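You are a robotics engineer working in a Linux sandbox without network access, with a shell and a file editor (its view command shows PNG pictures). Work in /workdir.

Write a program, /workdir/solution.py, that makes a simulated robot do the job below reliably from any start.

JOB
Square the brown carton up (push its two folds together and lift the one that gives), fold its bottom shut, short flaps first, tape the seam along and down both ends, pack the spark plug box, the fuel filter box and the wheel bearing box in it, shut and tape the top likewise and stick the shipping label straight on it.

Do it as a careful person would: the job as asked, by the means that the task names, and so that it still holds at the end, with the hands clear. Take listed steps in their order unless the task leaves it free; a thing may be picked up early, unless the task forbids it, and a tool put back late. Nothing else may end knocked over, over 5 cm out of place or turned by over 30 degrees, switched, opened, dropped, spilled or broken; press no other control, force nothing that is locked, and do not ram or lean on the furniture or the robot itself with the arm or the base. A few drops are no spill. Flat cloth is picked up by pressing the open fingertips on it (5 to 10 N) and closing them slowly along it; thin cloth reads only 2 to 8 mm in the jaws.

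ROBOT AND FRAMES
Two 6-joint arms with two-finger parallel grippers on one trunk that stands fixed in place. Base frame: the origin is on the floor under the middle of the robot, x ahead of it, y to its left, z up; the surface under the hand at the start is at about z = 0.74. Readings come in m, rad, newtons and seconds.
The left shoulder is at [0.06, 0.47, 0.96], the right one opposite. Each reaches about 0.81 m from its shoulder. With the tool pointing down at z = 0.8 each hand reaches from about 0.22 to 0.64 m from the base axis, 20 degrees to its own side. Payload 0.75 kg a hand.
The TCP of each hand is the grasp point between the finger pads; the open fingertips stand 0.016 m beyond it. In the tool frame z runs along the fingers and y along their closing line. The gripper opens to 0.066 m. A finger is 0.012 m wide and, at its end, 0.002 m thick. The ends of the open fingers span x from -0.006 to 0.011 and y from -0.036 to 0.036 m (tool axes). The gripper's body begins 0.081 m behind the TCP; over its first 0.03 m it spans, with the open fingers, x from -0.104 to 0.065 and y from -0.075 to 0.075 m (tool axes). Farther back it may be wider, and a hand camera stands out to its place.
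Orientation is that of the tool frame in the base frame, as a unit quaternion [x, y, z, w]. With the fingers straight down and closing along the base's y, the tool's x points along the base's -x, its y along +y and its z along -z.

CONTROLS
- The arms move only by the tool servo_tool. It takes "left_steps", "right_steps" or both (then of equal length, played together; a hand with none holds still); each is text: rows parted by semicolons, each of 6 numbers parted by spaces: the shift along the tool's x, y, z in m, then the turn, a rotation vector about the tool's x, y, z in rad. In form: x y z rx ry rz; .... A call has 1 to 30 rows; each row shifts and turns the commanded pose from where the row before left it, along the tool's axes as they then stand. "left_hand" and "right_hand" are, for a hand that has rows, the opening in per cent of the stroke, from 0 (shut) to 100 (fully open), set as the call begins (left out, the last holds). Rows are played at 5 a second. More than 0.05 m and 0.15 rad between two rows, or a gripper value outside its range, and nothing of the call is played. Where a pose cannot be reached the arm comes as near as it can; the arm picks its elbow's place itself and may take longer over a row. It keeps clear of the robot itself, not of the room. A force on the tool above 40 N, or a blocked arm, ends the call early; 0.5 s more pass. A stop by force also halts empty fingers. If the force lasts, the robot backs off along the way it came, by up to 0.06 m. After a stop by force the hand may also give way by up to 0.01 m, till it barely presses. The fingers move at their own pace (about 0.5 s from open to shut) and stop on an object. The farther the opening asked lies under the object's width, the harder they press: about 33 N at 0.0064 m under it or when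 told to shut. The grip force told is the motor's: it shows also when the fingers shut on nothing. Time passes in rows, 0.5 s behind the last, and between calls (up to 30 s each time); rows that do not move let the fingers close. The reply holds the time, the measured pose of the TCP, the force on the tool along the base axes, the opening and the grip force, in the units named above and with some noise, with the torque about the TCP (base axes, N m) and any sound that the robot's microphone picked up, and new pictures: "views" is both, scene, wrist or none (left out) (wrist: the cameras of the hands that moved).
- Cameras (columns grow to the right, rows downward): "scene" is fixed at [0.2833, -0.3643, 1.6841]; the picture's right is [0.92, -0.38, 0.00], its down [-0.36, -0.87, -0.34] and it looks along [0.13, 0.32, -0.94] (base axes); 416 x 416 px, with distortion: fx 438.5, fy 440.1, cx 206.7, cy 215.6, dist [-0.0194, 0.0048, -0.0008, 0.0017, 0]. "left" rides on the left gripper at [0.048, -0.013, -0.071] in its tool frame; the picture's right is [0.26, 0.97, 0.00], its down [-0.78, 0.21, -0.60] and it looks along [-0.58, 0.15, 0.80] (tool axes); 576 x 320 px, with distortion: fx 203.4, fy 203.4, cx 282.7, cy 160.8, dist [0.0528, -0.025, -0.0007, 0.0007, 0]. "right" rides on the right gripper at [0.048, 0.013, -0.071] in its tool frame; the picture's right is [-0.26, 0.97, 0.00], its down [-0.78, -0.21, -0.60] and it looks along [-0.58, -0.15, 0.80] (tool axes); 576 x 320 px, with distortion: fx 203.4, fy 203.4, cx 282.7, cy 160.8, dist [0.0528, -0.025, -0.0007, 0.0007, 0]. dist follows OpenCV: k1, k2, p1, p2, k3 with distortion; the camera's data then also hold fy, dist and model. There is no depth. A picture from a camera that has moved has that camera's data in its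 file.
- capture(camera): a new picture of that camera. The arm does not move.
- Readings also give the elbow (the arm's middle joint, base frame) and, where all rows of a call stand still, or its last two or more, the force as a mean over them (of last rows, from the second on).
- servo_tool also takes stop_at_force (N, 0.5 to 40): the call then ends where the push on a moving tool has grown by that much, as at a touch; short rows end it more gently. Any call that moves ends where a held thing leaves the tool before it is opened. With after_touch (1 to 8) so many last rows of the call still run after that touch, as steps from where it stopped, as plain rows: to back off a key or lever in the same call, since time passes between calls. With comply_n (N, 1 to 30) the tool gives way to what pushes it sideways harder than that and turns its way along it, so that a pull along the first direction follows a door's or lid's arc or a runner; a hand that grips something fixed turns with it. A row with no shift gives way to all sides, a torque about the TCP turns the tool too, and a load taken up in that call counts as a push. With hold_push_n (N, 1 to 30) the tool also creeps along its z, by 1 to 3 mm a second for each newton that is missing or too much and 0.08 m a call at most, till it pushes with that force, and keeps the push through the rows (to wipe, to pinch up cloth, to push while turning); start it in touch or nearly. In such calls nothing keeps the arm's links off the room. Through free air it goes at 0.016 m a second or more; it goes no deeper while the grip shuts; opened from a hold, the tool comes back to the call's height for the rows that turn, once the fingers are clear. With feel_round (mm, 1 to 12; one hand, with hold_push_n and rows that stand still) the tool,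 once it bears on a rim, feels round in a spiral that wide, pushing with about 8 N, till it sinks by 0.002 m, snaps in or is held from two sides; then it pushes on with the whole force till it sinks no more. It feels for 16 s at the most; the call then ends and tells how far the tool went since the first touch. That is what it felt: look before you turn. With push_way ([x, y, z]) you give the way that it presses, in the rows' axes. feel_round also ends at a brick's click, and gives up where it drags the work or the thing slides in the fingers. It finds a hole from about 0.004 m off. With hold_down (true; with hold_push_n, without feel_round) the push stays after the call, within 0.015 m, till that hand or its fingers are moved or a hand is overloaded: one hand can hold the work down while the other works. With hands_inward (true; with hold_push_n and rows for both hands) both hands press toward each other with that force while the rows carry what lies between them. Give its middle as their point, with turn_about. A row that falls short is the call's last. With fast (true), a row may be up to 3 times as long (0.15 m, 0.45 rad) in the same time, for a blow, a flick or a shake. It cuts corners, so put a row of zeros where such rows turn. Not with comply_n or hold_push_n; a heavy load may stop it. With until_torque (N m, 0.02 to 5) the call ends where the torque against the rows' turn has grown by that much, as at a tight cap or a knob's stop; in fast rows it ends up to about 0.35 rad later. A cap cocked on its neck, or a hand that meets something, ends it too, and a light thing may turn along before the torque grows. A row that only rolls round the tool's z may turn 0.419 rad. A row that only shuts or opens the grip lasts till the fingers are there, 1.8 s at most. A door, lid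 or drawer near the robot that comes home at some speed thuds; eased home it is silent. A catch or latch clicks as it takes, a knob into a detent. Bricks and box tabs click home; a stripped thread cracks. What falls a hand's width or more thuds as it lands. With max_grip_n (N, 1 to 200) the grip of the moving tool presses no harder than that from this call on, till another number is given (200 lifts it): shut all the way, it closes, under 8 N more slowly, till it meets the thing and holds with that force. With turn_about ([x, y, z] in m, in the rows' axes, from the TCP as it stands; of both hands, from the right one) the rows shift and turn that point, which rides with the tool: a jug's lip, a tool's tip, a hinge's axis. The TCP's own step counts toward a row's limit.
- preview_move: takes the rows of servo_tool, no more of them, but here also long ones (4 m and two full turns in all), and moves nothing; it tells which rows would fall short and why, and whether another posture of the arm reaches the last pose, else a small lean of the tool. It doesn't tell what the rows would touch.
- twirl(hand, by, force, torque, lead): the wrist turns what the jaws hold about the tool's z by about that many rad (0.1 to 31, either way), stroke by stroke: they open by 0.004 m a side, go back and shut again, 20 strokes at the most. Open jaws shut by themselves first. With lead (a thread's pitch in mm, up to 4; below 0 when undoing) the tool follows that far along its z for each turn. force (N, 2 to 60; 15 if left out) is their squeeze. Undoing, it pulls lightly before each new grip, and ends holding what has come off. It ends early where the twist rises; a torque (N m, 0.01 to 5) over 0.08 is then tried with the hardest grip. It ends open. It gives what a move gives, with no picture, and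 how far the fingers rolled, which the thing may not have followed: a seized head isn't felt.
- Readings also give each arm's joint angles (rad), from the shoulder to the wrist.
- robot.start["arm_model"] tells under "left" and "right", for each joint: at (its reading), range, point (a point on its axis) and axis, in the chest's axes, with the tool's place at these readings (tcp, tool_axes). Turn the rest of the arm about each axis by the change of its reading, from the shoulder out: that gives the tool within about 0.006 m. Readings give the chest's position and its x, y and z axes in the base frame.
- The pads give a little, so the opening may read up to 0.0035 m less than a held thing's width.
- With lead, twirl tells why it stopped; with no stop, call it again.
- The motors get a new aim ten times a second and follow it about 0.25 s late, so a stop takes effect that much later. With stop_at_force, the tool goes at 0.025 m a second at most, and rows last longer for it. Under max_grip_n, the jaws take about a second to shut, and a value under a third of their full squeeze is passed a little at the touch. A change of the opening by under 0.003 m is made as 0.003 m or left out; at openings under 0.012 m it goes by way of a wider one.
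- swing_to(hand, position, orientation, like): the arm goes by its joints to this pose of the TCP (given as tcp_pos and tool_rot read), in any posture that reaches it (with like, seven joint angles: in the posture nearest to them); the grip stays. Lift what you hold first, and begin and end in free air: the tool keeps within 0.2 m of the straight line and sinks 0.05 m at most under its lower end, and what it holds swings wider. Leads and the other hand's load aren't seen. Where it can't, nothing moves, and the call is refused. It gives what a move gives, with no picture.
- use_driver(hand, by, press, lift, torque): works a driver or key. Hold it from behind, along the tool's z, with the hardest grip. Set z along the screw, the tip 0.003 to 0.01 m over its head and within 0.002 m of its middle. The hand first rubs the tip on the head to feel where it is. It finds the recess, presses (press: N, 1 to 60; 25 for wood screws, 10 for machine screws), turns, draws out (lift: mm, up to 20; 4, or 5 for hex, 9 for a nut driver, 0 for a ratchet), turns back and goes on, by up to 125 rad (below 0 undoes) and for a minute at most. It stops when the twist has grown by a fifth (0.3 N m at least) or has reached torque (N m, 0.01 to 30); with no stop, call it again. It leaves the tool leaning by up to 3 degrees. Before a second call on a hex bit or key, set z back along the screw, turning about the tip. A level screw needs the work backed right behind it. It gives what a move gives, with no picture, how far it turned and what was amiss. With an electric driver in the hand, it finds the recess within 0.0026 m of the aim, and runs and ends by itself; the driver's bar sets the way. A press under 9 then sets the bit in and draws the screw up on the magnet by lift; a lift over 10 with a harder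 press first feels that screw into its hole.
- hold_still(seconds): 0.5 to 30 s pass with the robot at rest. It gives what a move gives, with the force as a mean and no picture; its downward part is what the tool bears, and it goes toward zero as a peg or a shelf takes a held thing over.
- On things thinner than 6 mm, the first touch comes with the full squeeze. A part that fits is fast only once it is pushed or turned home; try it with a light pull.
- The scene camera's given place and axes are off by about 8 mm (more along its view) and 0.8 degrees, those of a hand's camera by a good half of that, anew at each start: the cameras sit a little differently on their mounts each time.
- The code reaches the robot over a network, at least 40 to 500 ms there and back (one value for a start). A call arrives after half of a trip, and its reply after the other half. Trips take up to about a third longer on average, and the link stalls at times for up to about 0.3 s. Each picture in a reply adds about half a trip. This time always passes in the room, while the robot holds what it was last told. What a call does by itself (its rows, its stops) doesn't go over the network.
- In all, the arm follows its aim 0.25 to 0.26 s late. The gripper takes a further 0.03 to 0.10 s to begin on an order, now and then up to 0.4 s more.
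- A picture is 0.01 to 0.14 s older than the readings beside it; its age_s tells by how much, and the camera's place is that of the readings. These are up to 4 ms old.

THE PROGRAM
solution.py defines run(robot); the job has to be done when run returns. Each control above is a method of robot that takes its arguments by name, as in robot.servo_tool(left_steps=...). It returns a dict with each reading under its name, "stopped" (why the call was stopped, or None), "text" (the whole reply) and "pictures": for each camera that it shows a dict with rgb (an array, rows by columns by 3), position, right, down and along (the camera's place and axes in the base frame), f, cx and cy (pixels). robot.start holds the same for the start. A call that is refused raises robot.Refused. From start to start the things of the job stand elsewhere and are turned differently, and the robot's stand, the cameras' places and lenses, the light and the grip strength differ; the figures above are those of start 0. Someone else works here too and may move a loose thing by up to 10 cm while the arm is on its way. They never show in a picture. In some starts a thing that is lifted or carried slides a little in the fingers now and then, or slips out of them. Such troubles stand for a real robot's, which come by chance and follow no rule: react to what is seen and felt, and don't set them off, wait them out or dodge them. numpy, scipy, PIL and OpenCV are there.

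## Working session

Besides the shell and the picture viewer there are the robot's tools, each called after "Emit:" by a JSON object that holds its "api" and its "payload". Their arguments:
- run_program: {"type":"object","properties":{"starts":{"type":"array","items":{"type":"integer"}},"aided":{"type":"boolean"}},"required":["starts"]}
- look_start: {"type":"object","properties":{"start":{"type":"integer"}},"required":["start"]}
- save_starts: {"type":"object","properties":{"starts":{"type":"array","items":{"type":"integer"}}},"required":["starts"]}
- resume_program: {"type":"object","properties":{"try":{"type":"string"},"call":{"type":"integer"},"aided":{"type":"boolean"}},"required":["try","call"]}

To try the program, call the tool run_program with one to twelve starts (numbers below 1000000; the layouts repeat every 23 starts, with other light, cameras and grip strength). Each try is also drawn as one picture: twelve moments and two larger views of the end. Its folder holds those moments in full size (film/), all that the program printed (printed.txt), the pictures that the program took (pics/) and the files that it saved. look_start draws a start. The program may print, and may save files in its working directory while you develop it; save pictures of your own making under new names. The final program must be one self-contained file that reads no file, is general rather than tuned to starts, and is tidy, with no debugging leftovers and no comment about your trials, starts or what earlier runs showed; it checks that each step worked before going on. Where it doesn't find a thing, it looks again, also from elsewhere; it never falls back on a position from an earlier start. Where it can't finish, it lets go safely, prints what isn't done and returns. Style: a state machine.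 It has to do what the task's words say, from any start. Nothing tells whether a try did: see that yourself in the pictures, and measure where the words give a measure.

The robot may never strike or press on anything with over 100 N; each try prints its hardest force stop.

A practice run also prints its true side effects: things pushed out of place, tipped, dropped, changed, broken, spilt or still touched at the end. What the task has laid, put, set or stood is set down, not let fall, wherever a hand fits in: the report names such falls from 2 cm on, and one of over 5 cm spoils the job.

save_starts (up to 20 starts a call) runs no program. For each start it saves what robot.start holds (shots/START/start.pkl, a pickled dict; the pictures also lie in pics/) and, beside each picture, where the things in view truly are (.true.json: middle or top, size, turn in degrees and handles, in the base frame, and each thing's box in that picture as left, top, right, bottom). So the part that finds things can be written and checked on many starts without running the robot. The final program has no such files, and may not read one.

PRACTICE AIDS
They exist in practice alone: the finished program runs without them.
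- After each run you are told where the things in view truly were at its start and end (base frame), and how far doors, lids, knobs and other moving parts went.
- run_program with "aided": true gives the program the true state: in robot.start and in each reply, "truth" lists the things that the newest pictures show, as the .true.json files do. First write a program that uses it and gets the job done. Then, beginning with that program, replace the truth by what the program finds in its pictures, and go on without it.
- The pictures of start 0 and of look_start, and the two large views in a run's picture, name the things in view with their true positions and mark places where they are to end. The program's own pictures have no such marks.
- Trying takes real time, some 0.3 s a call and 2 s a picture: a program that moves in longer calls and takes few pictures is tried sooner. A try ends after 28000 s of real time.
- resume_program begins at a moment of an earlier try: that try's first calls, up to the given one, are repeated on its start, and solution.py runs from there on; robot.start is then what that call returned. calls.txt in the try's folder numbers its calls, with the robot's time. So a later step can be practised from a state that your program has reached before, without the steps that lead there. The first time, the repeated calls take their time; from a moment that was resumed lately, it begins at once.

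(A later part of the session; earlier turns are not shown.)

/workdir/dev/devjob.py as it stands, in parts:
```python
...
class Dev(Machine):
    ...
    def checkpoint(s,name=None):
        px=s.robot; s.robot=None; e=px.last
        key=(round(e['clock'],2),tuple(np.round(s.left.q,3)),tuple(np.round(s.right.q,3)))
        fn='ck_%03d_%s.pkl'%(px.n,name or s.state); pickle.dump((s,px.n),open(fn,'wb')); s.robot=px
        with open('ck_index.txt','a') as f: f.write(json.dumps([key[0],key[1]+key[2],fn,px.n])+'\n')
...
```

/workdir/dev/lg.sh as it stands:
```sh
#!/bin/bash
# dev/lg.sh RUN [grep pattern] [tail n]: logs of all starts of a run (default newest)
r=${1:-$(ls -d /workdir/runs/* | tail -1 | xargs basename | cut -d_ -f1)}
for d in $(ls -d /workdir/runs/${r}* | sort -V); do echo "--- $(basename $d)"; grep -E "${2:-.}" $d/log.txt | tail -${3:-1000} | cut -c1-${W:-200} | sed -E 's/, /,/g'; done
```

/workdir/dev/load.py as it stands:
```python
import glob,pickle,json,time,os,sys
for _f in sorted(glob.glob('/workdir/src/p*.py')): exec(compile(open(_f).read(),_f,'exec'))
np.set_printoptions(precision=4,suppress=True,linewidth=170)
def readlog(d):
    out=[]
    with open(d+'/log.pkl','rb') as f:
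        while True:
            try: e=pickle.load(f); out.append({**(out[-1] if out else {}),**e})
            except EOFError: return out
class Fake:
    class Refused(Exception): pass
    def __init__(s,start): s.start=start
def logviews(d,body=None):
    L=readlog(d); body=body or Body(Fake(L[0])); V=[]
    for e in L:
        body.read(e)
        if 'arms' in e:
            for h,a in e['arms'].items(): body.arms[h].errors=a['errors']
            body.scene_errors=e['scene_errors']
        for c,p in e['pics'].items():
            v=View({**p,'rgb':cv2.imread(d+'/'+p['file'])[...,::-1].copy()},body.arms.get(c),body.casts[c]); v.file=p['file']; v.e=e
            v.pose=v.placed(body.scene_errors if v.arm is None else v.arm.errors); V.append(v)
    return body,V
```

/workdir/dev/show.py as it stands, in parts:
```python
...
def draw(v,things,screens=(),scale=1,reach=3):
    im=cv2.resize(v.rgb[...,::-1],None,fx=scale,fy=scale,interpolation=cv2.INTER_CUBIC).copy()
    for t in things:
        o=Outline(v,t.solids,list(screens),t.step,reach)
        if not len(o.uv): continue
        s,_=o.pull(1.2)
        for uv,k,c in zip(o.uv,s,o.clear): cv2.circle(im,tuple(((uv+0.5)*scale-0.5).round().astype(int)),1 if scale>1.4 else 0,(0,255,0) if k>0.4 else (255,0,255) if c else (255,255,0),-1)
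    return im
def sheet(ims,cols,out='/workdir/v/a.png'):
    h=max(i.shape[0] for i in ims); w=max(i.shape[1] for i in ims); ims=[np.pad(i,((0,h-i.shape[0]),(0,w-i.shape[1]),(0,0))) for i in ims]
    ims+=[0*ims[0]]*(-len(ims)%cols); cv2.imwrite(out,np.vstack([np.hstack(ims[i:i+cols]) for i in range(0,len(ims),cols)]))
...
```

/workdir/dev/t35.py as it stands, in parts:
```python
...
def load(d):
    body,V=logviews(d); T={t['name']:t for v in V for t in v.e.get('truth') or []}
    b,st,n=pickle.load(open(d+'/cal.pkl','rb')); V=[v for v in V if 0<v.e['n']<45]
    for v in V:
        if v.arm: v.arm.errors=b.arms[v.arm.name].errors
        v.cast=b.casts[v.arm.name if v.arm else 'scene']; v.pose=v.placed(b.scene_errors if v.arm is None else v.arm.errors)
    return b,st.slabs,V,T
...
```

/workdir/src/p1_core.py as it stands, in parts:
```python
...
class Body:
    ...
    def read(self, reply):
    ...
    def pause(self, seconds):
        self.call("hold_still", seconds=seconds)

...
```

Emit:
{"api": "run_program", "payload": {"starts": [0,2,7,8,10], "aided": true}}

```text
start 0: the program ran to its end; ended at 111 s after 95 calls; force stops 0; side effects: none; picture: runs/078_start0/film.png
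truly, at the start (base frame, m): spark plug box middle [0.336, -0.331, 0.759], turned -89.0 degrees; brown carton inside top [0.417, 0.081, 0.818], turned -82.0 degrees; fuel filter box middle [0.412, -0.354, 0.763], turned -89.0 degrees; wheel bearing box middle [0.414, -0.244, 0.758], turned -89.0 degrees; shipping label middle [0.541, -0.316, 0.821], turned -89.0 degrees; brown carton left bottom flap middle [0.372, 0.11, 0.748], turned to 0.0 degrees (shut 90.0, open 0.0); brown carton front bottom flap middle [0.373, 0.075, 0.742], turned to 0.0 degrees (shut 90.0, open 0.0); spares board middle [0.46, -0.298, 0.743], turned -89.0 degrees; label feeder middle [0.567, -0.316, 0.783], turned -89.0 degrees; brown carton left wall middle [0.456, 0.121, 0.748], turned to 2.0 degrees (shut 90.0, open 0.0); brown carton back bottom flap middle [0.393, -0.074, 0.751], turned to 0.0 degrees (shut 90.0, open 0.0); brown carton back wall middle [0.481, -0.062, 0.751], turned to 178.0 degrees (shut 90.0, open 0.0); brown carton left top flap middle [0.541, 0.132, 0.748], turned to 0.0 degrees (shut 90.0, open 0.0); brown carton front top flap middle [0.549, 0.098, 0.742], turned to 0.0 degrees (shut 90.0, open 0.0); brown carton back top flap middle [0.569, -0.05, 0.751], turned to 0.0 degrees (shut 90.0, open 0.0); red tape gun middle [0.501, 0.325, 0.775], turned 0.0 degrees
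truly, at the end (base frame, m): brown carton middle [0.461, 0.086, 0.742], turned -82.0 degrees; spark plug box middle [0.336, -0.331, 0.759], turned -89.0 degrees; brown carton inside top [0.417, 0.081, 0.818], turned -82.0 degrees; fuel filter box middle [0.412, -0.354, 0.763], turned -89.0 degrees; wheel bearing box middle [0.414, -0.244, 0.758], turned -89.0 degrees; shipping label middle [0.541, -0.316, 0.821], turned -89.0 degrees; brown carton right bottom flap middle [0.401, -0.108, 0.744], turned to -0.0 degrees (shut 90.0, open 0.0); brown carton left wall middle [0.456, 0.121, 0.748], turned to 2.0 degrees (shut 90.0, open 0.0); brown carton left bottom flap middle [0.372, 0.11, 0.748], turned to 0.0 degrees (shut 90.0, open 0.0); brown carton back bottom flap middle [0.393, -0.074, 0.751], turned to 0.0 degrees (shut 90.0, open 0.0); brown carton right wall middle [0.485, -0.097, 0.744], turned to 2.0 degrees (shut 90.0, open 0.0); spares board middle [0.46, -0.298, 0.743], turned -89.0 degrees; brown carton back wall middle [0.481, -0.062, 0.751], turned to 178.0 degrees (shut 90.0, open 0.0); brown carton front bottom flap middle [0.373, 0.075, 0.742], turned to 0.0 degrees (shut 90.0, open 0.0); red tape gun middle [0.501, 0.325, 0.775], turned 0.0 degrees; brown carton left top flap middle [0.541, 0.132, 0.748], turned to 0.0 degrees (shut 90.0, open 0.0)
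truly, parts that move: brown carton left bottom flap turns from 90 (shut) to 0 (open) degrees: 0 at the start, 0 to 0 on the way, 0 at the end; brown carton front bottom flap turns from 90 (shut) to 0 (open) degrees: 0 at the start, 0 to 0 on the way, 0 at the end; brown carton left wall turns from 90 (shut) to 0 (open) degrees: 2 at the start, 2 to 2 on the way, 2 at the end; brown carton back bottom flap turns from 90 (shut) to 0 (open) degrees: 0 at the start, 0 to 0 on the way, 0 at the end; brown carton back wall turns from 90 (shut) to 0 (open) degrees: 178 at the start, 178 to 178 on the way, 178 at the end; brown carton left top flap turns from 90 (shut) to 0 (open) degrees: 0 at the start, 0 to 0 on the way, 0 at the end; brown carton front top flap turns from 90 (shut) to 0 (open) degrees: 0 at the start, 0 to 0 on the way, 0 at the end; brown carton back top flap turns from 90 (shut) to 0 (open) degrees: 0 at the start, 0 to 0 on the way, 0 at the end

start 2: the program ran to its end; ended at 103 s after 70 calls; force stops 0; side effects: none; picture: runs/078_start2/film.png
truly, at the start (base frame, m): spark plug box middle [0.366, -0.309, 0.759], turned -91.0 degrees; brown carton inside top [0.421, 0.121, 0.818], turned -92.0 degrees; fuel filter box middle [0.44, -0.336, 0.763], turned -91.0 degrees; wheel bearing box middle [0.447, -0.226, 0.758], turned -91.0 degrees; shipping label middle [0.571, -0.303, 0.821], turned -91.0 degrees; brown carton front bottom flap middle [0.377, 0.122, 0.742], turned to 0.0 degrees (shut 90.0, open 0.0); brown carton left bottom flap middle [0.382, 0.157, 0.748], turned to 0.0 degrees (shut 90.0, open 0.0); brown carton back bottom flap middle [0.371, -0.027, 0.751], turned to 0.0 degrees (shut 90.0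, open 0.0); brown carton left wall middle [0.467, 0.154, 0.748], turned to 2.0 degrees (shut 90.0, open 0.0); brown carton back wall middle [0.46, -0.031, 0.751], turned to 178.0 degrees (shut 90.0, open 0.0); brown carton left top flap middle [0.552, 0.151, 0.748], turned to 0.0 degrees (shut 90.0, open 0.0); brown carton front top flap middle [0.555, 0.116, 0.742], turned to 0.0 degrees (shut 90.0, open 0.0); spares board middle [0.491, -0.282, 0.743], turned -91.0 degrees; brown carton back top flap middle [0.549, -0.034, 0.751], turned to 0.0 degrees (shut 90.0, open 0.0); label feeder middle [0.597, -0.303, 0.783], turned -91.0 degrees; red tape gun middle [0.551, 0.339, 0.775], turned 1.0 degrees
truly, at the end (base frame, m): brown carton middle [0.432, 0.125, 0.846], turned -90.0 degrees; spark plug box middle [0.366, -0.309, 0.759], turned -91.0 degrees; fuel filter box middle [0.44, -0.336, 0.763], turned -91.0 degrees; wheel bearing box middle [0.447, -0.226, 0.758], turned -91.0 degrees; shipping label middle [0.571, -0.303, 0.821], turned -91.0 degrees; brown carton left bottom flap middle [0.347, 0.087, 0.951], turned to 0.0 degrees (shut 90.0, open 0.0); brown carton left wall middle [0.432, 0.087, 0.951], turned to 69.4 degrees (shut 90.0, open 0.0); brown carton front bottom flap middle [0.343, 0.125, 0.846], turned to 0.0 degrees (shut 90.0, open 0.0); brown carton back bottom flap middle [0.344, -0.029, 0.847], turned to 0.0 degrees (shut 90.0, open 0.0); brown carton left top flap middle [0.517, 0.087, 0.951], turned to 0.0 degrees (shut 90.0, open 0.0); brown carton back wall middle [0.433, -0.028, 0.847], turned to 110.6 degrees (shut 90.0, open 0.0); brown carton front top flap middle [0.521, 0.125, 0.846], turned to 0.0 degrees (shut 90.0, open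 0.0); brown carton back top flap middle [0.522, -0.028, 0.847], turned to 0.0 degrees (shut 90.0, open 0.0); brown carton right bottom flap middle [0.348, 0.01, 0.742], turned to 0.4 degrees (shut 90.0, open 0.0); brown carton right wall middle [0.433, 0.01, 0.742], turned to 69.4 degrees (shut 90.0, open 0.0); spares board middle [0.491, -0.282, 0.743], turned -91.0 degrees
truly, parts that move: brown carton front bottom flap turns from 90 (shut) to 0 (open) degrees: 0 at the start, 0 to 0 on the way, 0 at the end; brown carton left bottom flap turns from 90 (shut) to 0 (open) degrees: 0 at the start, 0 to 0 on the way, 0 at the end; brown carton back bottom flap turns from 90 (shut) to 0 (open) degrees: 0 at the start, 0 to 0 on the way, 0 at the end; brown carton left wall turns from 90 (shut) to 0 (open) degrees: 2 at the start, 2 to 135 on the way, 69.4 at the end; brown carton back wall turns from 90 (shut) to 0 (open) degrees: 178 at the start, 45 to 178 on the way, 110.6 at the end; brown carton left top flap turns from 90 (shut) to 0 (open) degrees: 0 at the start, 0 to 0 on the way, 0 at the end; brown carton front top flap turns from 90 (shut) to 0 (open) degrees: 0 at the start, 0 to 0 on the way, 0 at the end; brown carton back top flap turns from 90 (shut) to 0 (open) degrees: 0 at the start, 0 to 0 on the way, 0 at the end

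start 7: the program ran to its end; ended at 131 s after 73 calls; force stops 0; side effects: none; picture: runs/078_start7/film.png
truly, at the start (base frame, m): spark plug box middle [0.339, -0.31, 0.759], turned -88.0 degrees; brown carton inside top [0.421, 0.094, 0.819], turned -84.0 degrees; fuel filter box middle [0.415, -0.332, 0.763], turned -88.0 degrees; wheel bearing box middle [0.416, -0.222, 0.758], turned -88.0 degrees; shipping label middle [0.544, -0.292, 0.821], turned -88.0 degrees; brown carton left bottom flap middle [0.377, 0.124, 0.749], turned to 0.0 degrees (shut 90.0, open 0.0); brown carton front bottom flap middle [0.377, 0.089, 0.742], turned to 0.0 degrees (shut 90.0, open 0.0); brown carton left wall middle [0.462, 0.133, 0.748], turned to 2.0 degrees (shut 90.0, open 0.0); brown carton back bottom flap middle [0.393, -0.06, 0.751], turned to -0.0 degrees (shut 90.0, open 0.0); spares board middle [0.463, -0.275, 0.743], turned -88.0 degrees; brown carton left top flap middle [0.546, 0.142, 0.748], turned to 0.0 degrees (shut 90.0, open 0.0); brown carton back wall middle [0.481, -0.051, 0.751], turned to 178.0 degrees (shut 90.0, open 0.0); brown carton front top flap middle [0.554, 0.108, 0.742], turned to 0.1 degrees (shut 90.0, open 0.0); label feeder middle [0.57, -0.291, 0.783], turned -88.0 degrees; brown carton back top flap middle [0.569, -0.041, 0.751], turned to 0.0 degrees (shut 90.0, open 0.0); red tape gun middle [0.59, 0.318, 0.775], turned 0.0 degrees
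truly, at the end (base frame, m): brown carton middle [0.432, 0.118, 0.847], turned -91.0 degrees; spark plug box middle [0.339, -0.31, 0.759], turned -88.0 degrees; fuel filter box middle [0.415, -0.332, 0.763], turned -88.0 degrees; wheel bearing box middle [0.416, -0.222, 0.758], turned -88.0 degrees; shipping label middle [0.544, -0.292, 0.821], turned -88.0 degrees; brown carton left bottom flap middle [0.347, 0.08, 0.953], turned to 0.0 degrees (shut 90.0, open 0.0); brown carton left wall middle [0.432, 0.079, 0.953], turned to 70.4 degrees (shut 90.0, open 0.0); brown carton front bottom flap middle [0.343, 0.12, 0.847], turned to 0.3 degrees (shut 90.0, open 0.0); brown carton back bottom flap middle [0.341, -0.034, 0.848], turned to -0.0 degrees (shut 90.0, open 0.0); brown carton left top flap middle [0.516, 0.077, 0.953], turned to 0.0 degrees (shut 90.0, open 0.0); brown carton back wall middle [0.43, -0.035, 0.848], turned to 109.6 degrees (shut 90.0, open 0.0); brown carton front top flap middle [0.521, 0.117, 0.847], turned to 0.1 degrees (shut 90.0, open 0.0); brown carton back top flap middle [0.519, -0.036, 0.848], turned to 0.0 degrees (shut 90.0, open 0.0); spares board middle [0.463, -0.275, 0.743], turned -88.0 degrees; brown carton right bottom flap middle [0.346, 0.006, 0.742], turned to 0.4 degrees (shut 90.0, open 0.0); label feeder middle [0.57, -0.291, 0.783], turned -88.0 degrees
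truly, parts that move: brown carton left bottom flap turns from 90 (shut) to 0 (open) degrees: 0 at the start, 0 to 0 on the way, 0 at the end; brown carton front bottom flap turns from 90 (shut) to 0 (open) degrees: 0 at the start, 0 to 0.3 on the way, 0.3 at the end; brown carton left wall turns from 90 (shut) to 0 (open) degrees: 2 at the start, 2 to 135 on the way, 70.4 at the end; brown carton back bottom flap turns from 90 (shut) to 0 (open) degrees: -0 at the start, -0 to -0 on the way, -0 at the end; brown carton left top flap turns from 90 (shut) to 0 (open) degrees: 0 at the start, 0 to 0 on the way, 0 at the end; brown carton back wall turns from 90 (shut) to 0 (open) degrees: 178 at the start, 45 to 178 on the way, 109.6 at the end; brown carton front top flap turns from 90 (shut) to 0 (open) degrees: 0.1 at the start, 0.1 to 0.1 on the way, 0.1 at the end; brown carton back top flap turns from 90 (shut) to 0 (open) degrees: 0 at the start, 0 to 0 on the way, 0 at the end

start 8: the program ran to its end; ended at 108 s after 68 calls; force stops 0; side effects: pk carton left is still touched; picture: runs/078_start8/film.png
truly, at the start (base frame, m): spark plug box middle [0.349, -0.247, 0.759], turned -176.0 degrees; brown carton inside top [0.407, 0.082, 0.818], turned -98.0 degrees; fuel filter box middle [0.329, -0.324, 0.763], turned -176.0 degrees; wheel bearing box middle [0.439, -0.322, 0.758], turned -176.0 degrees; shipping label middle [0.372, -0.451, 0.821], turned -176.0 degrees; brown carton front bottom flap middle [0.363, 0.088, 0.742], turned to 0.0 degrees (shut 90.0, open 0.0); brown carton back bottom flap middle [0.343, -0.061, 0.751], turned to 0.0 degrees (shut 90.0, open 0.0); brown carton left bottom flap middle [0.371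, 0.122, 0.748], turned to 0.0 degrees (shut 90.0, open 0.0); brown carton back wall middle [0.431, -0.072, 0.751], turned to 178.0 degrees (shut 90.0, open 0.0); brown carton left wall middle [0.455, 0.111, 0.748], turned to 2.0 degrees (shut 90.0, open 0.0); brown carton right bottom flap middle [0.342, -0.096, 0.744], turned to -0.0 degrees (shut 90.0, open 0.0); spares board middle [0.387, -0.37, 0.743], turned -176.0 degrees; brown carton right wall middle [0.426, -0.107, 0.744], turned to 2.0 degrees (shut 90.0, open 0.0); label feeder middle [0.374, -0.477, 0.783], turned -176.0 degrees; brown carton front top flap middle [0.539, 0.064, 0.742], turned to 0.0 degrees (shut 90.0, open 0.0); brown carton back top flap middle [0.519, -0.084, 0.751], turned to 0.0 degrees (shut 90.0, open 0.0)
truly, at the end (base frame, m): brown carton middle [0.448, 0.068, 0.742], turned -96.0 degrees; spark plug box middle [0.349, -0.247, 0.759], turned -176.0 degrees; brown carton inside top [0.404, 0.073, 0.819], turned -96.0 degrees; fuel filter box middle [0.329, -0.324, 0.763], turned -176.0 degrees; wheel bearing box middle [0.439, -0.322, 0.758], turned -176.0 degrees; shipping label middle [0.372, -0.451, 0.821], turned -176.0 degrees; brown carton left wall middle [0.452, 0.103, 0.748], turned to 2.0 degrees (shut 90.0, open 0.0); brown carton right wall middle [0.431, -0.116, 0.745], turned to 2.0 degrees (shut 90.0, open 0.0); brown carton left top flap middle [0.536, 0.095, 0.748], turned to 0.0 degrees (shut 90.0, open 0.0); brown carton back wall middle [0.434, -0.081, 0.752], turned to 178.0 degrees (shut 90.0, open 0.0); brown carton left bottom flap middle [0.367, 0.111, 0.748], turned to 0.0 degrees (shut 90.0, open 0.0); brown carton right bottom flap middle [0.346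, -0.108, 0.745], turned to -0.2 degrees (shut 90.0, open 0.0); brown carton right top flap middle [0.515, -0.124, 0.745], turned to -0.2 degrees (shut 90.0, open 0.0); brown carton back bottom flap middle [0.346, -0.073, 0.752], turned to 0.2 degrees (shut 90.0, open 0.0); brown carton front top flap middle [0.537, 0.06, 0.742], turned to -0.0 degrees (shut 90.0, open 0.0); brown carton front bottom flap middle [0.36, 0.077, 0.742], turned to 0.2 degrees (shut 90.0, open 0.0)
truly, parts that move: brown carton front bottom flap turns from 90 (shut) to 0 (open) degrees: 0 at the start, 0 to 0.2 on the way, 0.2 at the end; brown carton back bottom flap turns from 90 (shut) to 0 (open) degrees: 0 at the start, 0 to 0.2 on the way, 0.2 at the end; brown carton left bottom flap turns from 90 (shut) to 0 (open) degrees: 0 at the start, 0 to 0 on the way, 0 at the end; brown carton back wall turns from 90 (shut) to 0 (open) degrees: 178 at the start, 178 to 178 on the way, 178 at the end; brown carton left wall turns from 90 (shut) to 0 (open) degrees: 2 at the start, 2 to 2 on the way, 2 at the end; brown carton right bottom flap turns from 90 (shut) to 0 (open) degrees: -0 at the start, -0.2 to -0 on the way, -0.2 at the end; brown carton right wall turns from 90 (shut) to 0 (open) degrees: 2 at the start, 2 to 2 on the way, 2 at the end; brown carton front top flap turns from 90 (shut) to 0 (open) degrees: 0 at the start, 0 to 0 on the way, -0 at the end

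start 10: the program ran to its end; ended at 135 s after 73 calls; force stops 0; side effects: none; picture: runs/078_start10/film.png
truly, at the start (base frame, m): spark plug box middle [0.364, -0.362, 0.759], turned -92.0 degrees; brown carton inside top [0.395, 0.058, 0.818], turned -75.0 degrees; fuel filter box middle [0.438, -0.389, 0.763], turned -92.0 degrees; wheel bearing box middle [0.447, -0.28, 0.758], turned -92.0 degrees; shipping label middle [0.57, -0.359, 0.821], turned -92.0 degrees; brown carton left bottom flap middle [0.347, 0.082, 0.748], turned to 0.0 degrees (shut 90.0, open 0.0); brown carton front bottom flap middle [0.352, 0.047, 0.742], turned to 0.0 degrees (shut 90.0, open 0.0); brown carton left wall middle [0.429, 0.104, 0.748], turned to 2.0 degrees (shut 90.0, open 0.0); brown carton back bottom flap middle [0.391, -0.098, 0.751], turned to 0.0 degrees (shut 90.0, open 0.0); brown carton back wall middle [0.476, -0.075, 0.751], turned to 178.0 degrees (shut 90.0, open 0.0); brown carton left top flap middle [0.511, 0.125, 0.748], turned to 0.0 degrees (shut 90.0, open 0.0); brown carton front top flap middle [0.524, 0.092, 0.742], turned to 0.0 degrees (shut 90.0, open 0.0); brown carton back top flap middle [0.562, -0.053, 0.751], turned to 0.0 degrees (shut 90.0, open 0.0); spares board middle [0.49, -0.336, 0.743], turned -92.0 degrees; red tape gun middle [0.491, 0.308, 0.775], turned 1.0 degrees; tape gun board middle [0.492, 0.308, 0.743], turned -89.0 degrees
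truly, at the end (base frame, m): brown carton middle [0.429, 0.113, 0.847], turned -91.0 degrees; fuel filter box middle [0.438, -0.389, 0.763], turned -92.0 degrees; wheel bearing box middle [0.447, -0.28, 0.758], turned -92.0 degrees; shipping label middle [0.57, -0.359, 0.821], turned -92.0 degrees; brown carton left bottom flap middle [0.344, 0.073, 0.954], turned to 0.0 degrees (shut 90.0, open 0.0); brown carton left wall middle [0.429, 0.072, 0.954], turned to 71.3 degrees (shut 90.0, open 0.0); brown carton front bottom flap middle [0.34, 0.114, 0.847], turned to 0.2 degrees (shut 90.0, open 0.0); brown carton back bottom flap middle [0.339, -0.039, 0.848], turned to 0.0 degrees (shut 90.0, open 0.0); brown carton left top flap middle [0.514, 0.071, 0.954], turned to 0.0 degrees (shut 90.0, open 0.0); brown carton back wall middle [0.428, -0.04, 0.848], turned to 108.7 degrees (shut 90.0, open 0.0); brown carton front top flap middle [0.518, 0.112, 0.847], turned to 0.1 degrees (shut 90.0, open 0.0); brown carton back top flap middle [0.517, -0.041, 0.848], turned to 0.0 degrees (shut 90.0, open 0.0); red tape gun middle [0.491, 0.308, 0.775], turned 1.0 degrees; tape gun board middle [0.492, 0.308, 0.743], turned -89.0 degrees; brown carton right bottom flap middle [0.343, 0.002, 0.742], turned to 0.3 degrees (shut 90.0, open 0.0); brown carton right wall middle [0.428, 0.001, 0.742], turned to 71.3 degrees (shut 90.0, open 0.0)
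truly, parts that move: brown carton left bottom flap turns from 90 (shut) to 0 (open) degrees: 0 at the start, 0 to 0 on the way, 0 at the end; brown carton front bottom flap turns from 90 (shut) to 0 (open) degrees: 0 at the start, 0 to 0.2 on the way, 0.2 at the end; brown carton left wall turns from 90 (shut) to 0 (open) degrees: 2 at the start, 2 to 135 on the way, 71.3 at the end; brown carton back bottom flap turns from 90 (shut) to 0 (open) degrees: 0 at the start, 0 to 0 on the way, 0 at the end; brown carton back wall turns from 90 (shut) to 0 (open) degrees: 178 at the start, 45 to 178 on the way, 108.7 at the end; brown carton left top flap turns from 90 (shut) to 0 (open) degrees: 0 at the start, 0 to 0 on the way, 0 at the end; brown carton front top flap turns from 90 (shut) to 0 (open) degrees: 0 at the start, 0 to 0.1 on the way, 0.1 at the end; brown carton back top flap turns from 90 (shut) to 0 (open) degrees: 0 at the start, 0 to 0 on the way, 0 at the end
```

```bash
cd /workdir && dev/lg.sh
```

```text
--- 078_start0
== take_stock bottom call 0 t0
== make_room bottom call 44 t57
== square bottom call 44 t57
 53 fit flat c NO v3 0.44/305 d3,0.7 [472,13,740] h8.6 TRUE [461,86,742] y-82
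 57 fit flat c ok v3 0.72/330 d0,0.6 [469,13,740] h8.5 TRUE [461,86,742] y-82
 63 fit flat c NO v3 0.43/315 d3,0.1 [472,13,740] h8.5 TRUE [461,86,742] y-82
 67 fit flat c ok v3 0.69/335 d0,0.0 [469,13,740] h8.5 TRUE [461,86,742] y-82
 76 fit flat c NO v3 0.43/320 d3,0.2 [472,13,740] h8.7 TRUE [461,86,742] y-82
 80 fit flat c ok v3 0.68/315 d0,0.0 [469,13,740] h8.5 TRUE [461,86,742] y-82
 88 fit flat c NO v3 0.44/319 d2,0.2 [471,13,740] h8.6 TRUE [461,86,742] y-82
 92 fit flat c ok v3 0.71/329 d0,0.1 [469,13,740] h8.4 TRUE [461,86,742] y-82
TROUBLE square bottom call 92 the flat carton is not where it was seen ['p7_carton.py",line 87,in square','p5_cell.py",line 167,in approach']
TRUE [471,12,746] h-82.4 s85.5 
END t109 wall 110 calls 95
--- 078_start2
== take_stock bottom call 0 t0
== make_room bottom call 44 t54
== square bottom call 44 t54
 52 fit flat c ok v3 0.46/340 d3,0.6 [465,42,740] h-1.9 TRUE [466,119,742] y-92
 60 exp the fingers slid over : l[0,4,-2] F[-9,32,10] r[3,-3,1] F[-4,-32,-4]
 61 exp the fold was not lifte: l[1,3,-3] F[-8,30,8] r[3,-2,1] F[5,-21,-5]
 62 exp the carton did not ope: l[1,1,-2] F[12,2,6] r[1,2,4] F[8,1,-2]
 63 exp the carton did not ope: l[-1,2,-3] F[11,-1,-8] r[0,1,1] F[12,7,-2]
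 64 exp the carton did not ope: l[3,6,-3] F[-10,15,2] r[4,-6,-1] F[12,1,-1]
 65 exp the carton did not ope: l[2,2,6] F[-9,8,5] r[4,-7,-4] F[-9,-13,4]
 70 fit carton ok v3 0.60/714 d9,4.5 [432,46,847] h-0.2 [-21,0,0,0,0] TRUE [432,48,846] h0.4 s19.9 
Traceback (most recent call last):
  File "/workdir/dev/devjob.py",line 68,in go
    j.work(); say('END t%.0f wall %.0f calls %d'%(j.robot.clock,time.time()-j.robot.t0,j.robot.n))
    ~~~~~~^^
  File "/workdir/src/p9_machine.py",line 27,in work
    self.step()
    ~~~~~~~~~^^
  File "/workdir/dev/devjob.py",line 44,in step
    if s.robot.n: s.checkpoint()
                  ~~~~~~~~~~~~^^
  File "/workdir/dev/devjob.py",line 39,in checkpoint
    key=(round(e['clock'],2),tuple(np.round(s.left.q,3)),tuple(np.round(s.right.q,3)))
               ~^^^^^^^^^
KeyError: 'clock'
--- 078_start7
== take_stock bottom call 0 t0
== make_room bottom call 44 t70
== square bottom call 44 t70
 53 fit flat c ok v3 0.46/320 d3,0.6 [476,31,740] h7.2 TRUE [465,98,742] y-84
 63 exp the fingers slid over : l[1,0,-1] F[-12,31,3] r[2,-2,3] F[-1,-30,-4]
 64 exp the fold was not lifte: l[0,-2,-1] F[-10,30,2] r[2,-2,-1] F[12,-20,-6]
 65 exp the carton did not ope: l[-1,-1,-2] F[9,1,-3] r[-2,-1,-1] F[0,-8,-4]
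 66 exp the carton did not ope: l[0,1,-1] F[10,-2,-7] r[-1,-1,-1] F[15,6,-1]
 67 exp the carton did not ope: l[3,5,3] F[-9,17,7] r[1,-4,3] F[10,1,4]
 68 exp the carton did not ope: l[2,0,8] F[-9,8,6] r[3,-7,-3] F[-9,-11,5]
 73 fit carton ok v3 0.60/754 d10,3.5 [431,47,847] h-0.3 [-18,0,0,0,0] walls 3
Traceback (most recent call last):
  File "/workdir/dev/devjob.py",line 68,in go
    j.work(); say('END t%.0f wall %.0f calls %d'%(j.robot.clock,time.time()-j.robot.t0,j.robot.n))
    ~~~~~~^^
  File "/workdir/src/p9_machine.py",line 27,in work
    self.step()
    ~~~~~~~~~^^
  File "/workdir/dev/devjob.py",line 44,in step
    if s.robot.n: s.checkpoint()
                  ~~~~~~~~~~~~^^
  File "/workdir/dev/devjob.py",line 39,in checkpoint
    key=(round(e['clock'],2),tuple(np.round(s.left.q,3)),tuple(np.round(s.right.q,3)))
               ~^^^^^^^^^
KeyError: 'clock'
--- 078_start8
== take_stock bottom call 0 t0
== make_room bottom call 44 t68
== square bottom call 44 t68
 53 fit flat c ok v3 0.46/309 d3,0.4 [442,7,740] h-6.7 TRUE [451,76,742] y-98
 63 exp the fingers slid over : l[3,-3,3] F[-2,26,12] r[2,-1,1] F[-5,-31,-6]
 64 exp the fold was not lifte: l[2,-2,3] F[-1,29,12] r[2,0,0] F[6,-20,-8]
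 65 exp the carton did not ope: l[-4,-16,3] F[9,-8,5] r[-4,9,2] F[4,4,-6]
TROUBLE square bottom call 65 the carton did not open between the hands ['p7_carton.py",line 108,in square','p1_core.py",line 469,in expect']
TRUE [441,-7,747] h84.5 s85.4 
END t107 wall 108 calls 68
--- 078_start10
== take_stock bottom call 0 t0
== make_room bottom call 44 t72
== square bottom call 44 t72
 53 fit flat c ok v3 0.49/323 d2,0.5 [459,5,740] h16.1 TRUE [438,70,742] y-75
 63 exp the fingers slid over : l[1,0,0] F[-3,23,0] r[4,-4,0] F[11,-23,-2]
 64 exp the fold was not lifte: l[1,-1,0] F[-8,25,-3] r[4,-3,3] F[15,-19,-4]
 65 exp the carton did not ope: l[-2,0,-2] F[6,0,-5] r[-1,2,3] F[2,-5,-4]
 66 exp the carton did not ope: l[-4,0,-3] F[2,0,-8] r[-1,1,1] F[7,1,-3]
 67 exp the carton did not ope: l[2,3,0] F[-8,14,2] r[2,-6,-1] F[11,2,-1]
 68 exp the carton did not ope: l[2,0,7] F[-8,6,4] r[2,-8,-4] F[-8,-12,5]
 73 fit carton ok v3 0.55/719 d6,2.5 [428,42,847] h0.3 [-18,0,0,0,0] TRUE [428,37,848] h-0.4 s18.1 
Traceback (most recent call last):
  File "/workdir/dev/devjob.py",line 68,in go
    j.work(); say('END t%.0f wall %.0f calls %d'%(j.robot.clock,time.time()-j.robot.t0,j.robot.n))
    ~~~~~~^^
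  File "/workdir/src/p9_machine.py",line 27,in work
    self.step()
    ~~~~~~~~~^^
  File "/workdir/dev/devjob.py",line 44,in step
    if s.robot.n: s.checkpoint()
                  ~~~~~~~~~~~~^^
  File "/workdir/dev/devjob.py",line 39,in checkpoint
    key=(round(e['clock'],2),tuple(np.round(s.left.q,3)),tuple(np.round(s.right.q,3)))
               ~^^^^^^^^^
KeyError: 'clock'
```

```bash
cd /workdir && cat dev/show.py && python3 - <<'EOF'
p='/workdir/dev/devjob.py'; s=open(p).read()
s=s.replace("        px=s.robot; s.robot=None; e=px.last\n","        if 'clock' not in s.robot.last: s.pause(0.5)\n        px=s.robot; s.robot=None; e=px.last\n")
open(p,'w').write(s)
EOF
cat > dev/see.py <<'EOF'
"""python3 dev/see.py RUN_startN call0 call1 [scale] [cols]: pictures of these calls with the model of the last checkpoint before/after"""
import sys; sys.path.insert(0,'/workdir/dev')
from devjob import *
from show import *
def ck(d,n,after=False):
    F=sorted(glob.glob(d+'/ck_*.pkl')); N=[int(os.path.basename(f).split('_')[1]) for f in F]
    f=([f for f,k in zip(F,N) if k>=n][:1] if after else [])+[f for f,k in zip(F,N) if k<=n][::-1]
    return pickle.load(open(f[0],'rb'))[0]
def views(d,a,b,j=None):
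    j=j or ck(d,a); body,V=logviews(d,j); return j,[v for v in V if a<=v.e['n']<=b]
if __name__=='__main__':
    d='/workdir/runs/'+sys.argv[1]; a,b=int(sys.argv[2]),int(sys.argv[3]); j=ck(d,b,True); j,V=views(d,a,b,j)
    sheet([draw(v,[t for t in j.things if not t.hold]) for v in V],int(sys.argv[4]) if len(sys.argv)>4 else 3)
EOF
python3 dev/see.py 078_start0 51 57
```

```text
from load import *
def draw(v,things,screens=(),scale=1,reach=3):
    im=cv2.resize(v.rgb[...,::-1],None,fx=scale,fy=scale,interpolation=cv2.INTER_CUBIC).copy()
    for t in things:
        o=Outline(v,t.solids,list(screens),t.step,reach)
        if not len(o.uv): continue
        s,_=o.pull(1.2)
        for uv,k,c in zip(o.uv,s,o.clear): cv2.circle(im,tuple(((uv+0.5)*scale-0.5).round().astype(int)),1 if scale>1.4 else 0,(0,255,0) if k>0.4 else (255,0,255) if c else (255,255,0),-1)
    return im
def sheet(ims,cols,out='/workdir/v/a.png'):
    h=max(i.shape[0] for i in ims); w=max(i.shape[1] for i in ims); ims=[np.pad(i,((0,h-i.shape[0]),(0,w-i.shape[1]),(0,0))) for i in ims]
    ims+=[0*ims[0]]*(-len(ims)%cols); cv2.imwrite(out,np.vstack([np.hstack(ims[i:i+cols]) for i in range(0,len(ims),cols)]))
def around(v,im,p,scale,r=110):
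    c=(v.project(p)[0]*scale).astype(int); c=np.clip(c,r,np.array(im.shape[1::-1])-r); return im[c[1]-r:c[1]+r,c[0]-r:c[0]+r]Traceback (most recent call last):
  File "/workdir/dev/see.py", line 13, in <module>
    sheet([draw(v,[t for t in j.things if not t.hold]) for v in V],int(sys.argv[4]) if len(sys.argv)>4 else 3)
           ~~~~^^^^^^^^^^^^^^^^^^^^^^^^^^^^^^^^^^^^^^^
  File "/workdir/dev/show.py", line 5, in draw
    o=Outline(v,t.solids,list(screens),t.step,reach)
  File "/workdir/src/p3_sight.py", line 99, in __init__
    self.local, runs = (np.vstack(part) for part in zip(*rims))
    ^^^^^^^^^^^^^^^^
ValueError: not enough values to unpack (expected 2, got 0)
```

View /workdir/v/a.png

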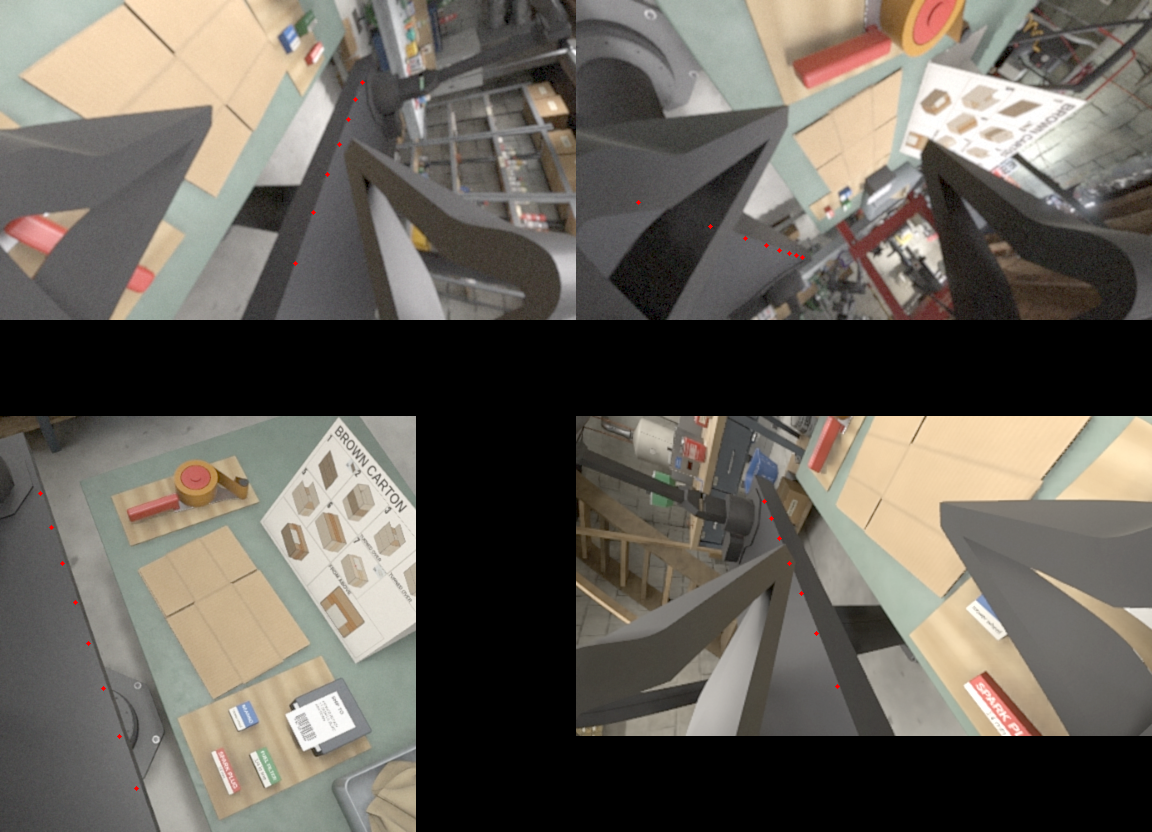

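```bash
cd /workdir && sed -i 's/for t in j.things if not t.hold\]/for t in j.things if not t.hold and any(p.colours for p in t.solids)]/' dev/see.py && python3 dev/see.py 078_start0 51 57
```

```text
(no output)
```

View /workdir/v/a.png

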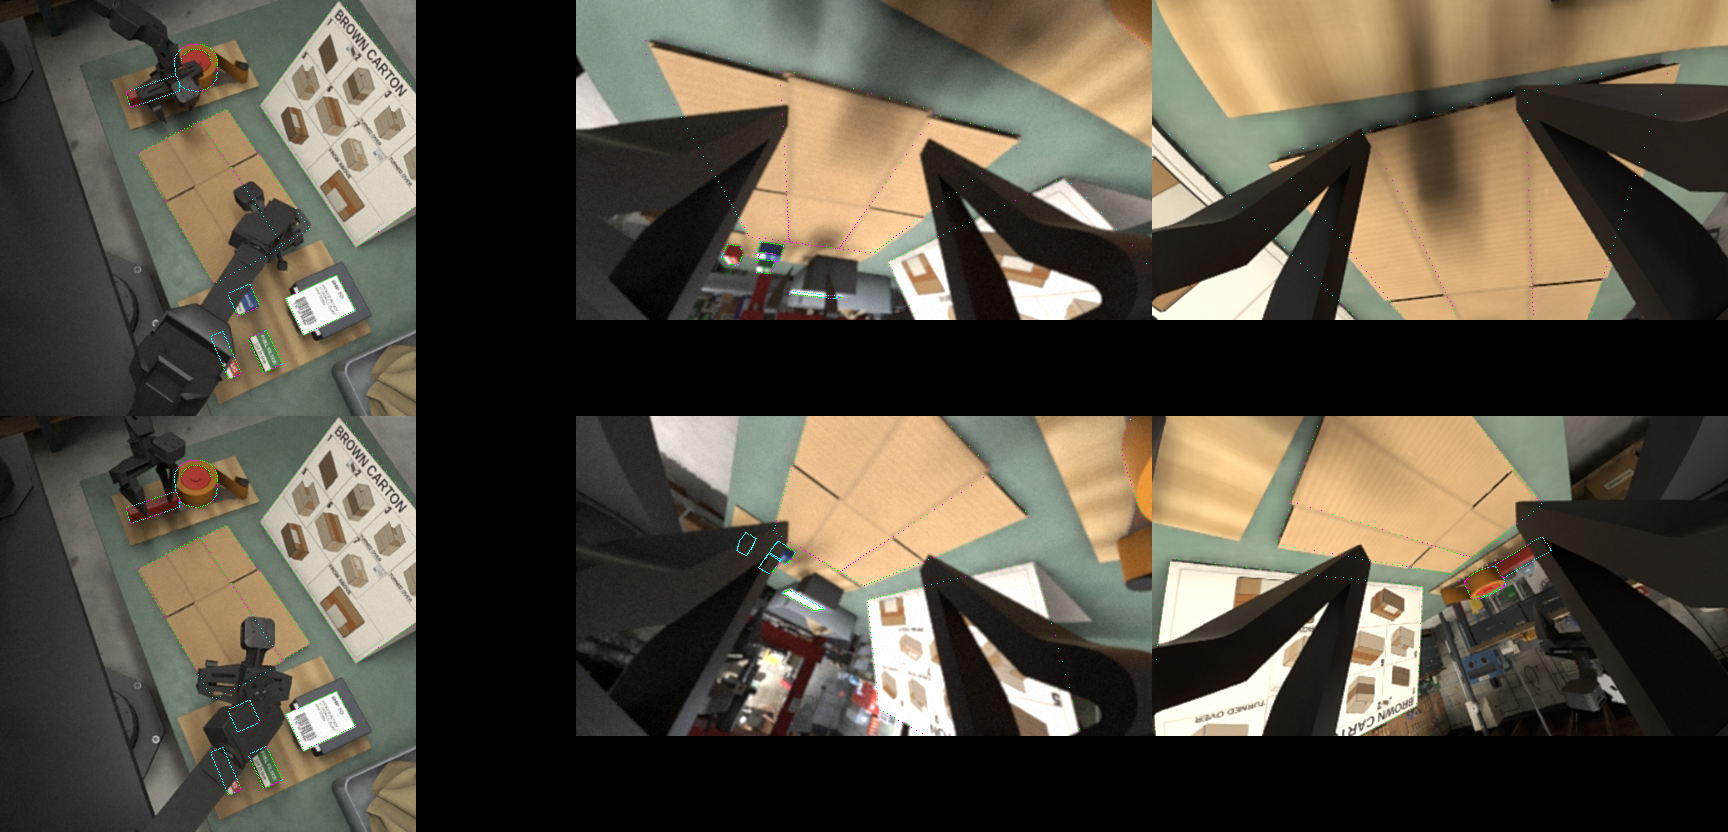

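```bash
cd /workdir && for d in runs/009* runs/01[0-4]*; do echo "-- $d"; [ -f $d/log.txt ] && cut -c1-150 $d/log.txt | sed -E 's/ [BFLR][bt]:-?0\b//g; s/ w(66|0)\b//g; s/, /,/g' | head -9; done; sed -n 1,40p dev/e4.py | cut -c1-200
```

```text
-- runs/009_start20
47 above l e[-1,0,0] F[4,0,4] r e[-1,0,-1] F[2,1,4] |  Bw:178 Lw:2 Rw:2 C[0.465,0.105,0.742] y-90 t0
49 down l e[-3,1,-2] F[-7,3,6] r e[-2,0,0] F[-6,-5,7] |  Bw:178 Lw:2 Rw:2 C[0.465,0.105,0.742] y-90 t0
MARK down call 49 t 79.6 wall 6
50 pushed 0.005 l e[1,3,-1] F[-9,8,4] r e[1,-2,-1] F[-9,-7,4] |  Bw:178 Lw:2 Rw:2 C[0.465,0.104,0.742] y-90 t0
[2.0,2.0,178.0]
51 pushed 0.010 l e[3,7,-1] F[-7,9,8] r e[4,-7,-1] F[-11,-12,4] |  Bw:178 Lw:2 Rw:2 C[0.468,0.105,0.743] y-90 
[2.0,2.0,178.0]
52 pushed 0.015 l e[6,12,-1] F[-13,16,8] r e[6,-11,0] F[-12,-17,8] |  Bw:178 Lw:2 Rw:2 C[0.47,0.105,0.743] y-9
[2.0,2.0,178.0]
-- runs/010_start20
50 start l e[-3,1,-2] F[-8,4,7] r e[-2,0,0] F[-7,-5,7] |  Bw:178 Lw:2 Rw:2 C[0.465,0.105,0.742] y-90 t0
54 off 0.0070 l e[1,0,-1] F[-7,4,2] r e[-1,-1,-2] F[2,2,4] |  Bw:178 Lw:2 Rw:2 C[0.465,0.105,0.742] y-90 t0
[[0.6,189.7,3.0],[-0.8,-190.9,4.8]]
56 F 8 l e[1,-2,0] F[-8,11,6] r e[0,2,-1] F[-2,-9,3] |  Bw:178 Lw:2 Rw:2 C[0.465,0.104,0.742] y-90 t0
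[[0.7,183.3,4.6],[-0.5,-183.3,6.5]]
57 F 16 l e[1,-5,1] F[-6,17,7] r e[0,2,0] F[-3,-18,3] |  Bw:178 Lw:2 Rw:2 C[0.466,0.105,0.742] y-89 t0
[[0.6,180.2,5.9],[-0.4,-183.1,6.6]]
58 F 24 l e[1,-6,2] F[-5,23,8] r e[0,3,0] F[-3,-26,4] |  Bw:178 Lw:2 Rw:2 C[0.466,0.105,0.742] y-89 t0
[[0.5,178.5,6.7],[-0.3,-181.9,7.2]]
-- runs/011_start20
50 start l e[-3,1,-2] F[-8,4,7] r e[-2,0,0] F[-7,-5,7] |  Bw:178 Lw:2 Rw:2 C[0.465,0.105,0.742] y-90 t0
55 off 16 16 0.0030 l e[2,-1,0] F[-6,4,3] r e[-1,1,-1] F[0,-1,4] |  Bw:178 Lw:2 Rw:2 C[0.465,0.105,0.742] y-90
[[1.9,189.6,3.8],[-1.1,-190.2,2.7]]
57 F 10 l e[-1,-1,-2] F[-10,14,6] r e[-1,2,0] F[-11,-18,4] |  Bw:178 Lw:2 Rw:2 C[0.464,0.103,0.742] y-90 t0
[[-0.5,184.5,0.9],[-1.5,-183.2,3.1]]
58 F 20 l e[-1,-1,-2] F[-5,24,7] r e[-1,2,-1] F[-12,-29,3] |  Bw:178 Lw:2 Rw:2 C[0.464,0.103,0.742] y-90 t0
[[-0.9,184.2,0.8],[-1.5,-183.4,2.5]]
59 F 30 l e[0,-1,-2] F[-1,30,7] r e[-2,2,-1] F[-8,-35,3] |  Bw:178 Lw:2 Rw:2 C[0.465,0.103,0.742] y-90 t0
[[-0.1,183.8,1.3],[-1.9,-183.5,2.5]]
-- runs/012_start20
50 start l e[-3,1,-2] F[-8,4,7] r e[-2,0,0] F[-7,-5,7] |  Bw:178 Lw:2 Rw:2 C[0.465,0.105,0.742] y-90 t0
55 off 16 16 0.0030 l e[1,-1,0] F[-7,4,3] r e[0,1,-1] F[2,2,6] |  Bw:178 Lw:2 Rw:2 C[0.465,0.105,0.742] y-90 t
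[[0.9,189.6,3.2],[-0.5,-190.0,2.7]]
57 F 24 l e[0,0,-2] F[-6,29,6] r e[-1,1,0] F[-8,-31,3] |  Bw:178 Lw:2 Rw:2 C[0.465,0.104,0.742] y-90 t0
[[-0.4,184.2,1.3],[-0.7,-182.2,3.0]]
58 dz 0.004 l e[0,0,-2] F[-6,29,7] r e[-1,1,-4] F[5,-22,-7] |  Bw:178 Lw:2 Rw:2 C[0.465,0.104,0.742] y-90 t0
[[-0.4,184.2,1.3],[-0.9,-182.3,3.0]]
59 dz 0.008 l e[0,0,-2] F[-6,29,8] r e[-1,1,-3] F[4,-24,-7] |  Bw:178 Lw:2 Rw:2 C[0.465,0.104,0.743] y-90 t1
[[-0.0,184.0,0.9],[-0.8,-182.1,7.8]]
-- runs/013_start20
75 start l e[0,1,-3] F[-9,30,8] r e[1,0,-1] F[2,-25,-7] |  Bw:176 Lw:4 Rw:4 C[0.467,0.102,0.742] y-90 t0
Traceback (most recent call last):
  File "/workdir/dev/harness.py",line 48,in run
    try: f(robot)
         ~^^^^^^^
  File "solution.py",line 16,in run
    b.move({R:arc(a)},speed=0.04,push={L:-F*u-4*Z,R:F*u}); rep(b,'a %d'%a)
    ~~~~~~^^^^^^^^^^^^^^^^^^^^^^^^^^^^^^^^^^^^^^^^^^^^^^^
  File "/workdir/src/p1_core.py",line 365,in move
-- runs/014_start20
75 start l e[0,1,-3] F[-9,30,8] r e[1,0,-1] F[2,-25,-7] |  Bw:176 Lw:4 Rw:4 C[0.467,0.102,0.742] y-90 t0
76 a 8 l e[0,1,-3] F[-6,20,6] r e[1,1,1] F[1,-15,-6] |  Bw:171 Lw:9 Rw:9 C[0.467,0.102,0.742] y-90 t0
77 a 14 l e[1,0,-2] F[-4,11,4] r e[0,0,1] F[0,-8,-6] |  Bw:168 Lw:12 Rw:12 C[0.467,0.101,0.744] y-90 t1
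78 a 22 l e[1,0,-2] F[-2,7,5] r e[1,-4,0] F[-1,-8,-5] |  Bw:170 Lw:10 Rw:10 C[0.468,0.101,0.751] y-90 t5
79 a 30 l e[1,1,-3] F[-5,8,5] r e[3,-7,1] F[-2,-10,-4] |  Bw:170 Lw:10 Rw:10 C[0.469,0.103,0.757] y-90 t8
80 a 40 l e[2,3,-3] F[-4,7,7] r e[6,-11,1] F[-1,-9,-4] |  Bw:158 Lw:22 Rw:22 C[0.47,0.103,0.755] y-89 t7
81 40 l e[2,3,-3] F[-4,7,7] r e[6,-11,1] F[-1,-9,-4] |  Bw:153 Lw:27 Rw:27 C[0.469,0.103,0.752] y-90 t5
MARK a40 call 81 t 114.4 wall 14
82 left off l e[0,3,-3] F[10,-3,-7] r e[2,-3,2] F[6,3,-3] |  Bw:159 Lw:21 Rw:21 C[0.467,0.114,0.763] y-90
from harness import *
@guarded
def run(robot):
    b,st=begin(robot,'009_start20/down'); L,R=b.left,b.right
    snap(b,'start')
    def fork(side,y,z,tilt):
        Rt=aim(vec(0,-side*math.sin(tilt),-math.cos(tilt)),side*Y)
        return C@Pose(vec(0,y,z+max(0,0.012*math.sin(tilt)-z))-Rt@vec(-0.002,0,TIP),Rt)
    def tips(): return [np.round((C.inv()@(a.pose@vec(-0.002,0,TIP)))*1000,1).tolist() for a in (L,R)]
    def opened():
        w=[t['now'] for t in b.robot.fresh.values() if 'right wall' in t['name']]
        if w and w[0]>3: 
            snap(b,'opened'); mark(b,st,'open'); return True
    for tl,t,hA in ((16,16,3),(16,8,2),(20,0,2),(16,22,6.5)):
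        c=b.robot.truth['brown carton']; yaw=(c['yaw']+90)*DEG; C=flat(*c['centre'][:2],yaw,TABLE)@Pose((0,-0.075,0))
        tl*=DEG; t*=DEG; hA/=1000; hB=0
        b.move({L:fork(1,0.193,0.015,tl),R:fork(-1,-0.193,0.015,t)},speed=0.03)
        b.move({L:fork(1,0.191,hB,tl),R:fork(-1,-0.191,hA,t)},speed=0.03); b.settle(R,within=0.0007); rep(b,'off %.0f %.0f %.4f'%(tl/DEG,t/DEG,hA)); say(tips())
        b.move({L:fork(1,0.184,hB,tl),R:fork(-1,-0.183,hA,t)},speed=0.02,push={L:-3*Z})
        F=24
        b.press({L:-F*C.R[:,1]-5*Z,R:F*C.R[:,1]}); rep(b,'F %d'%F); say(tips())
        for dz in (0.004,0.008,0.014,0.025):
            b.move({R:fork(-1,-0.183,hA+dz,t)},speed=0.02); rep(b,'dz %.3f'%dz); say(tips())
            if opened(): return
        b.move({R:fork(-1,-0.183,hA+0.002,t)},speed=0.03)
        b.press({L:0*Y,R:0*Y})
        b.move({L:L.target.shifted(0.008*Y),R:R.target.shifted(-0.008*Y)},speed=0.03)
    snap(b,'end')
```

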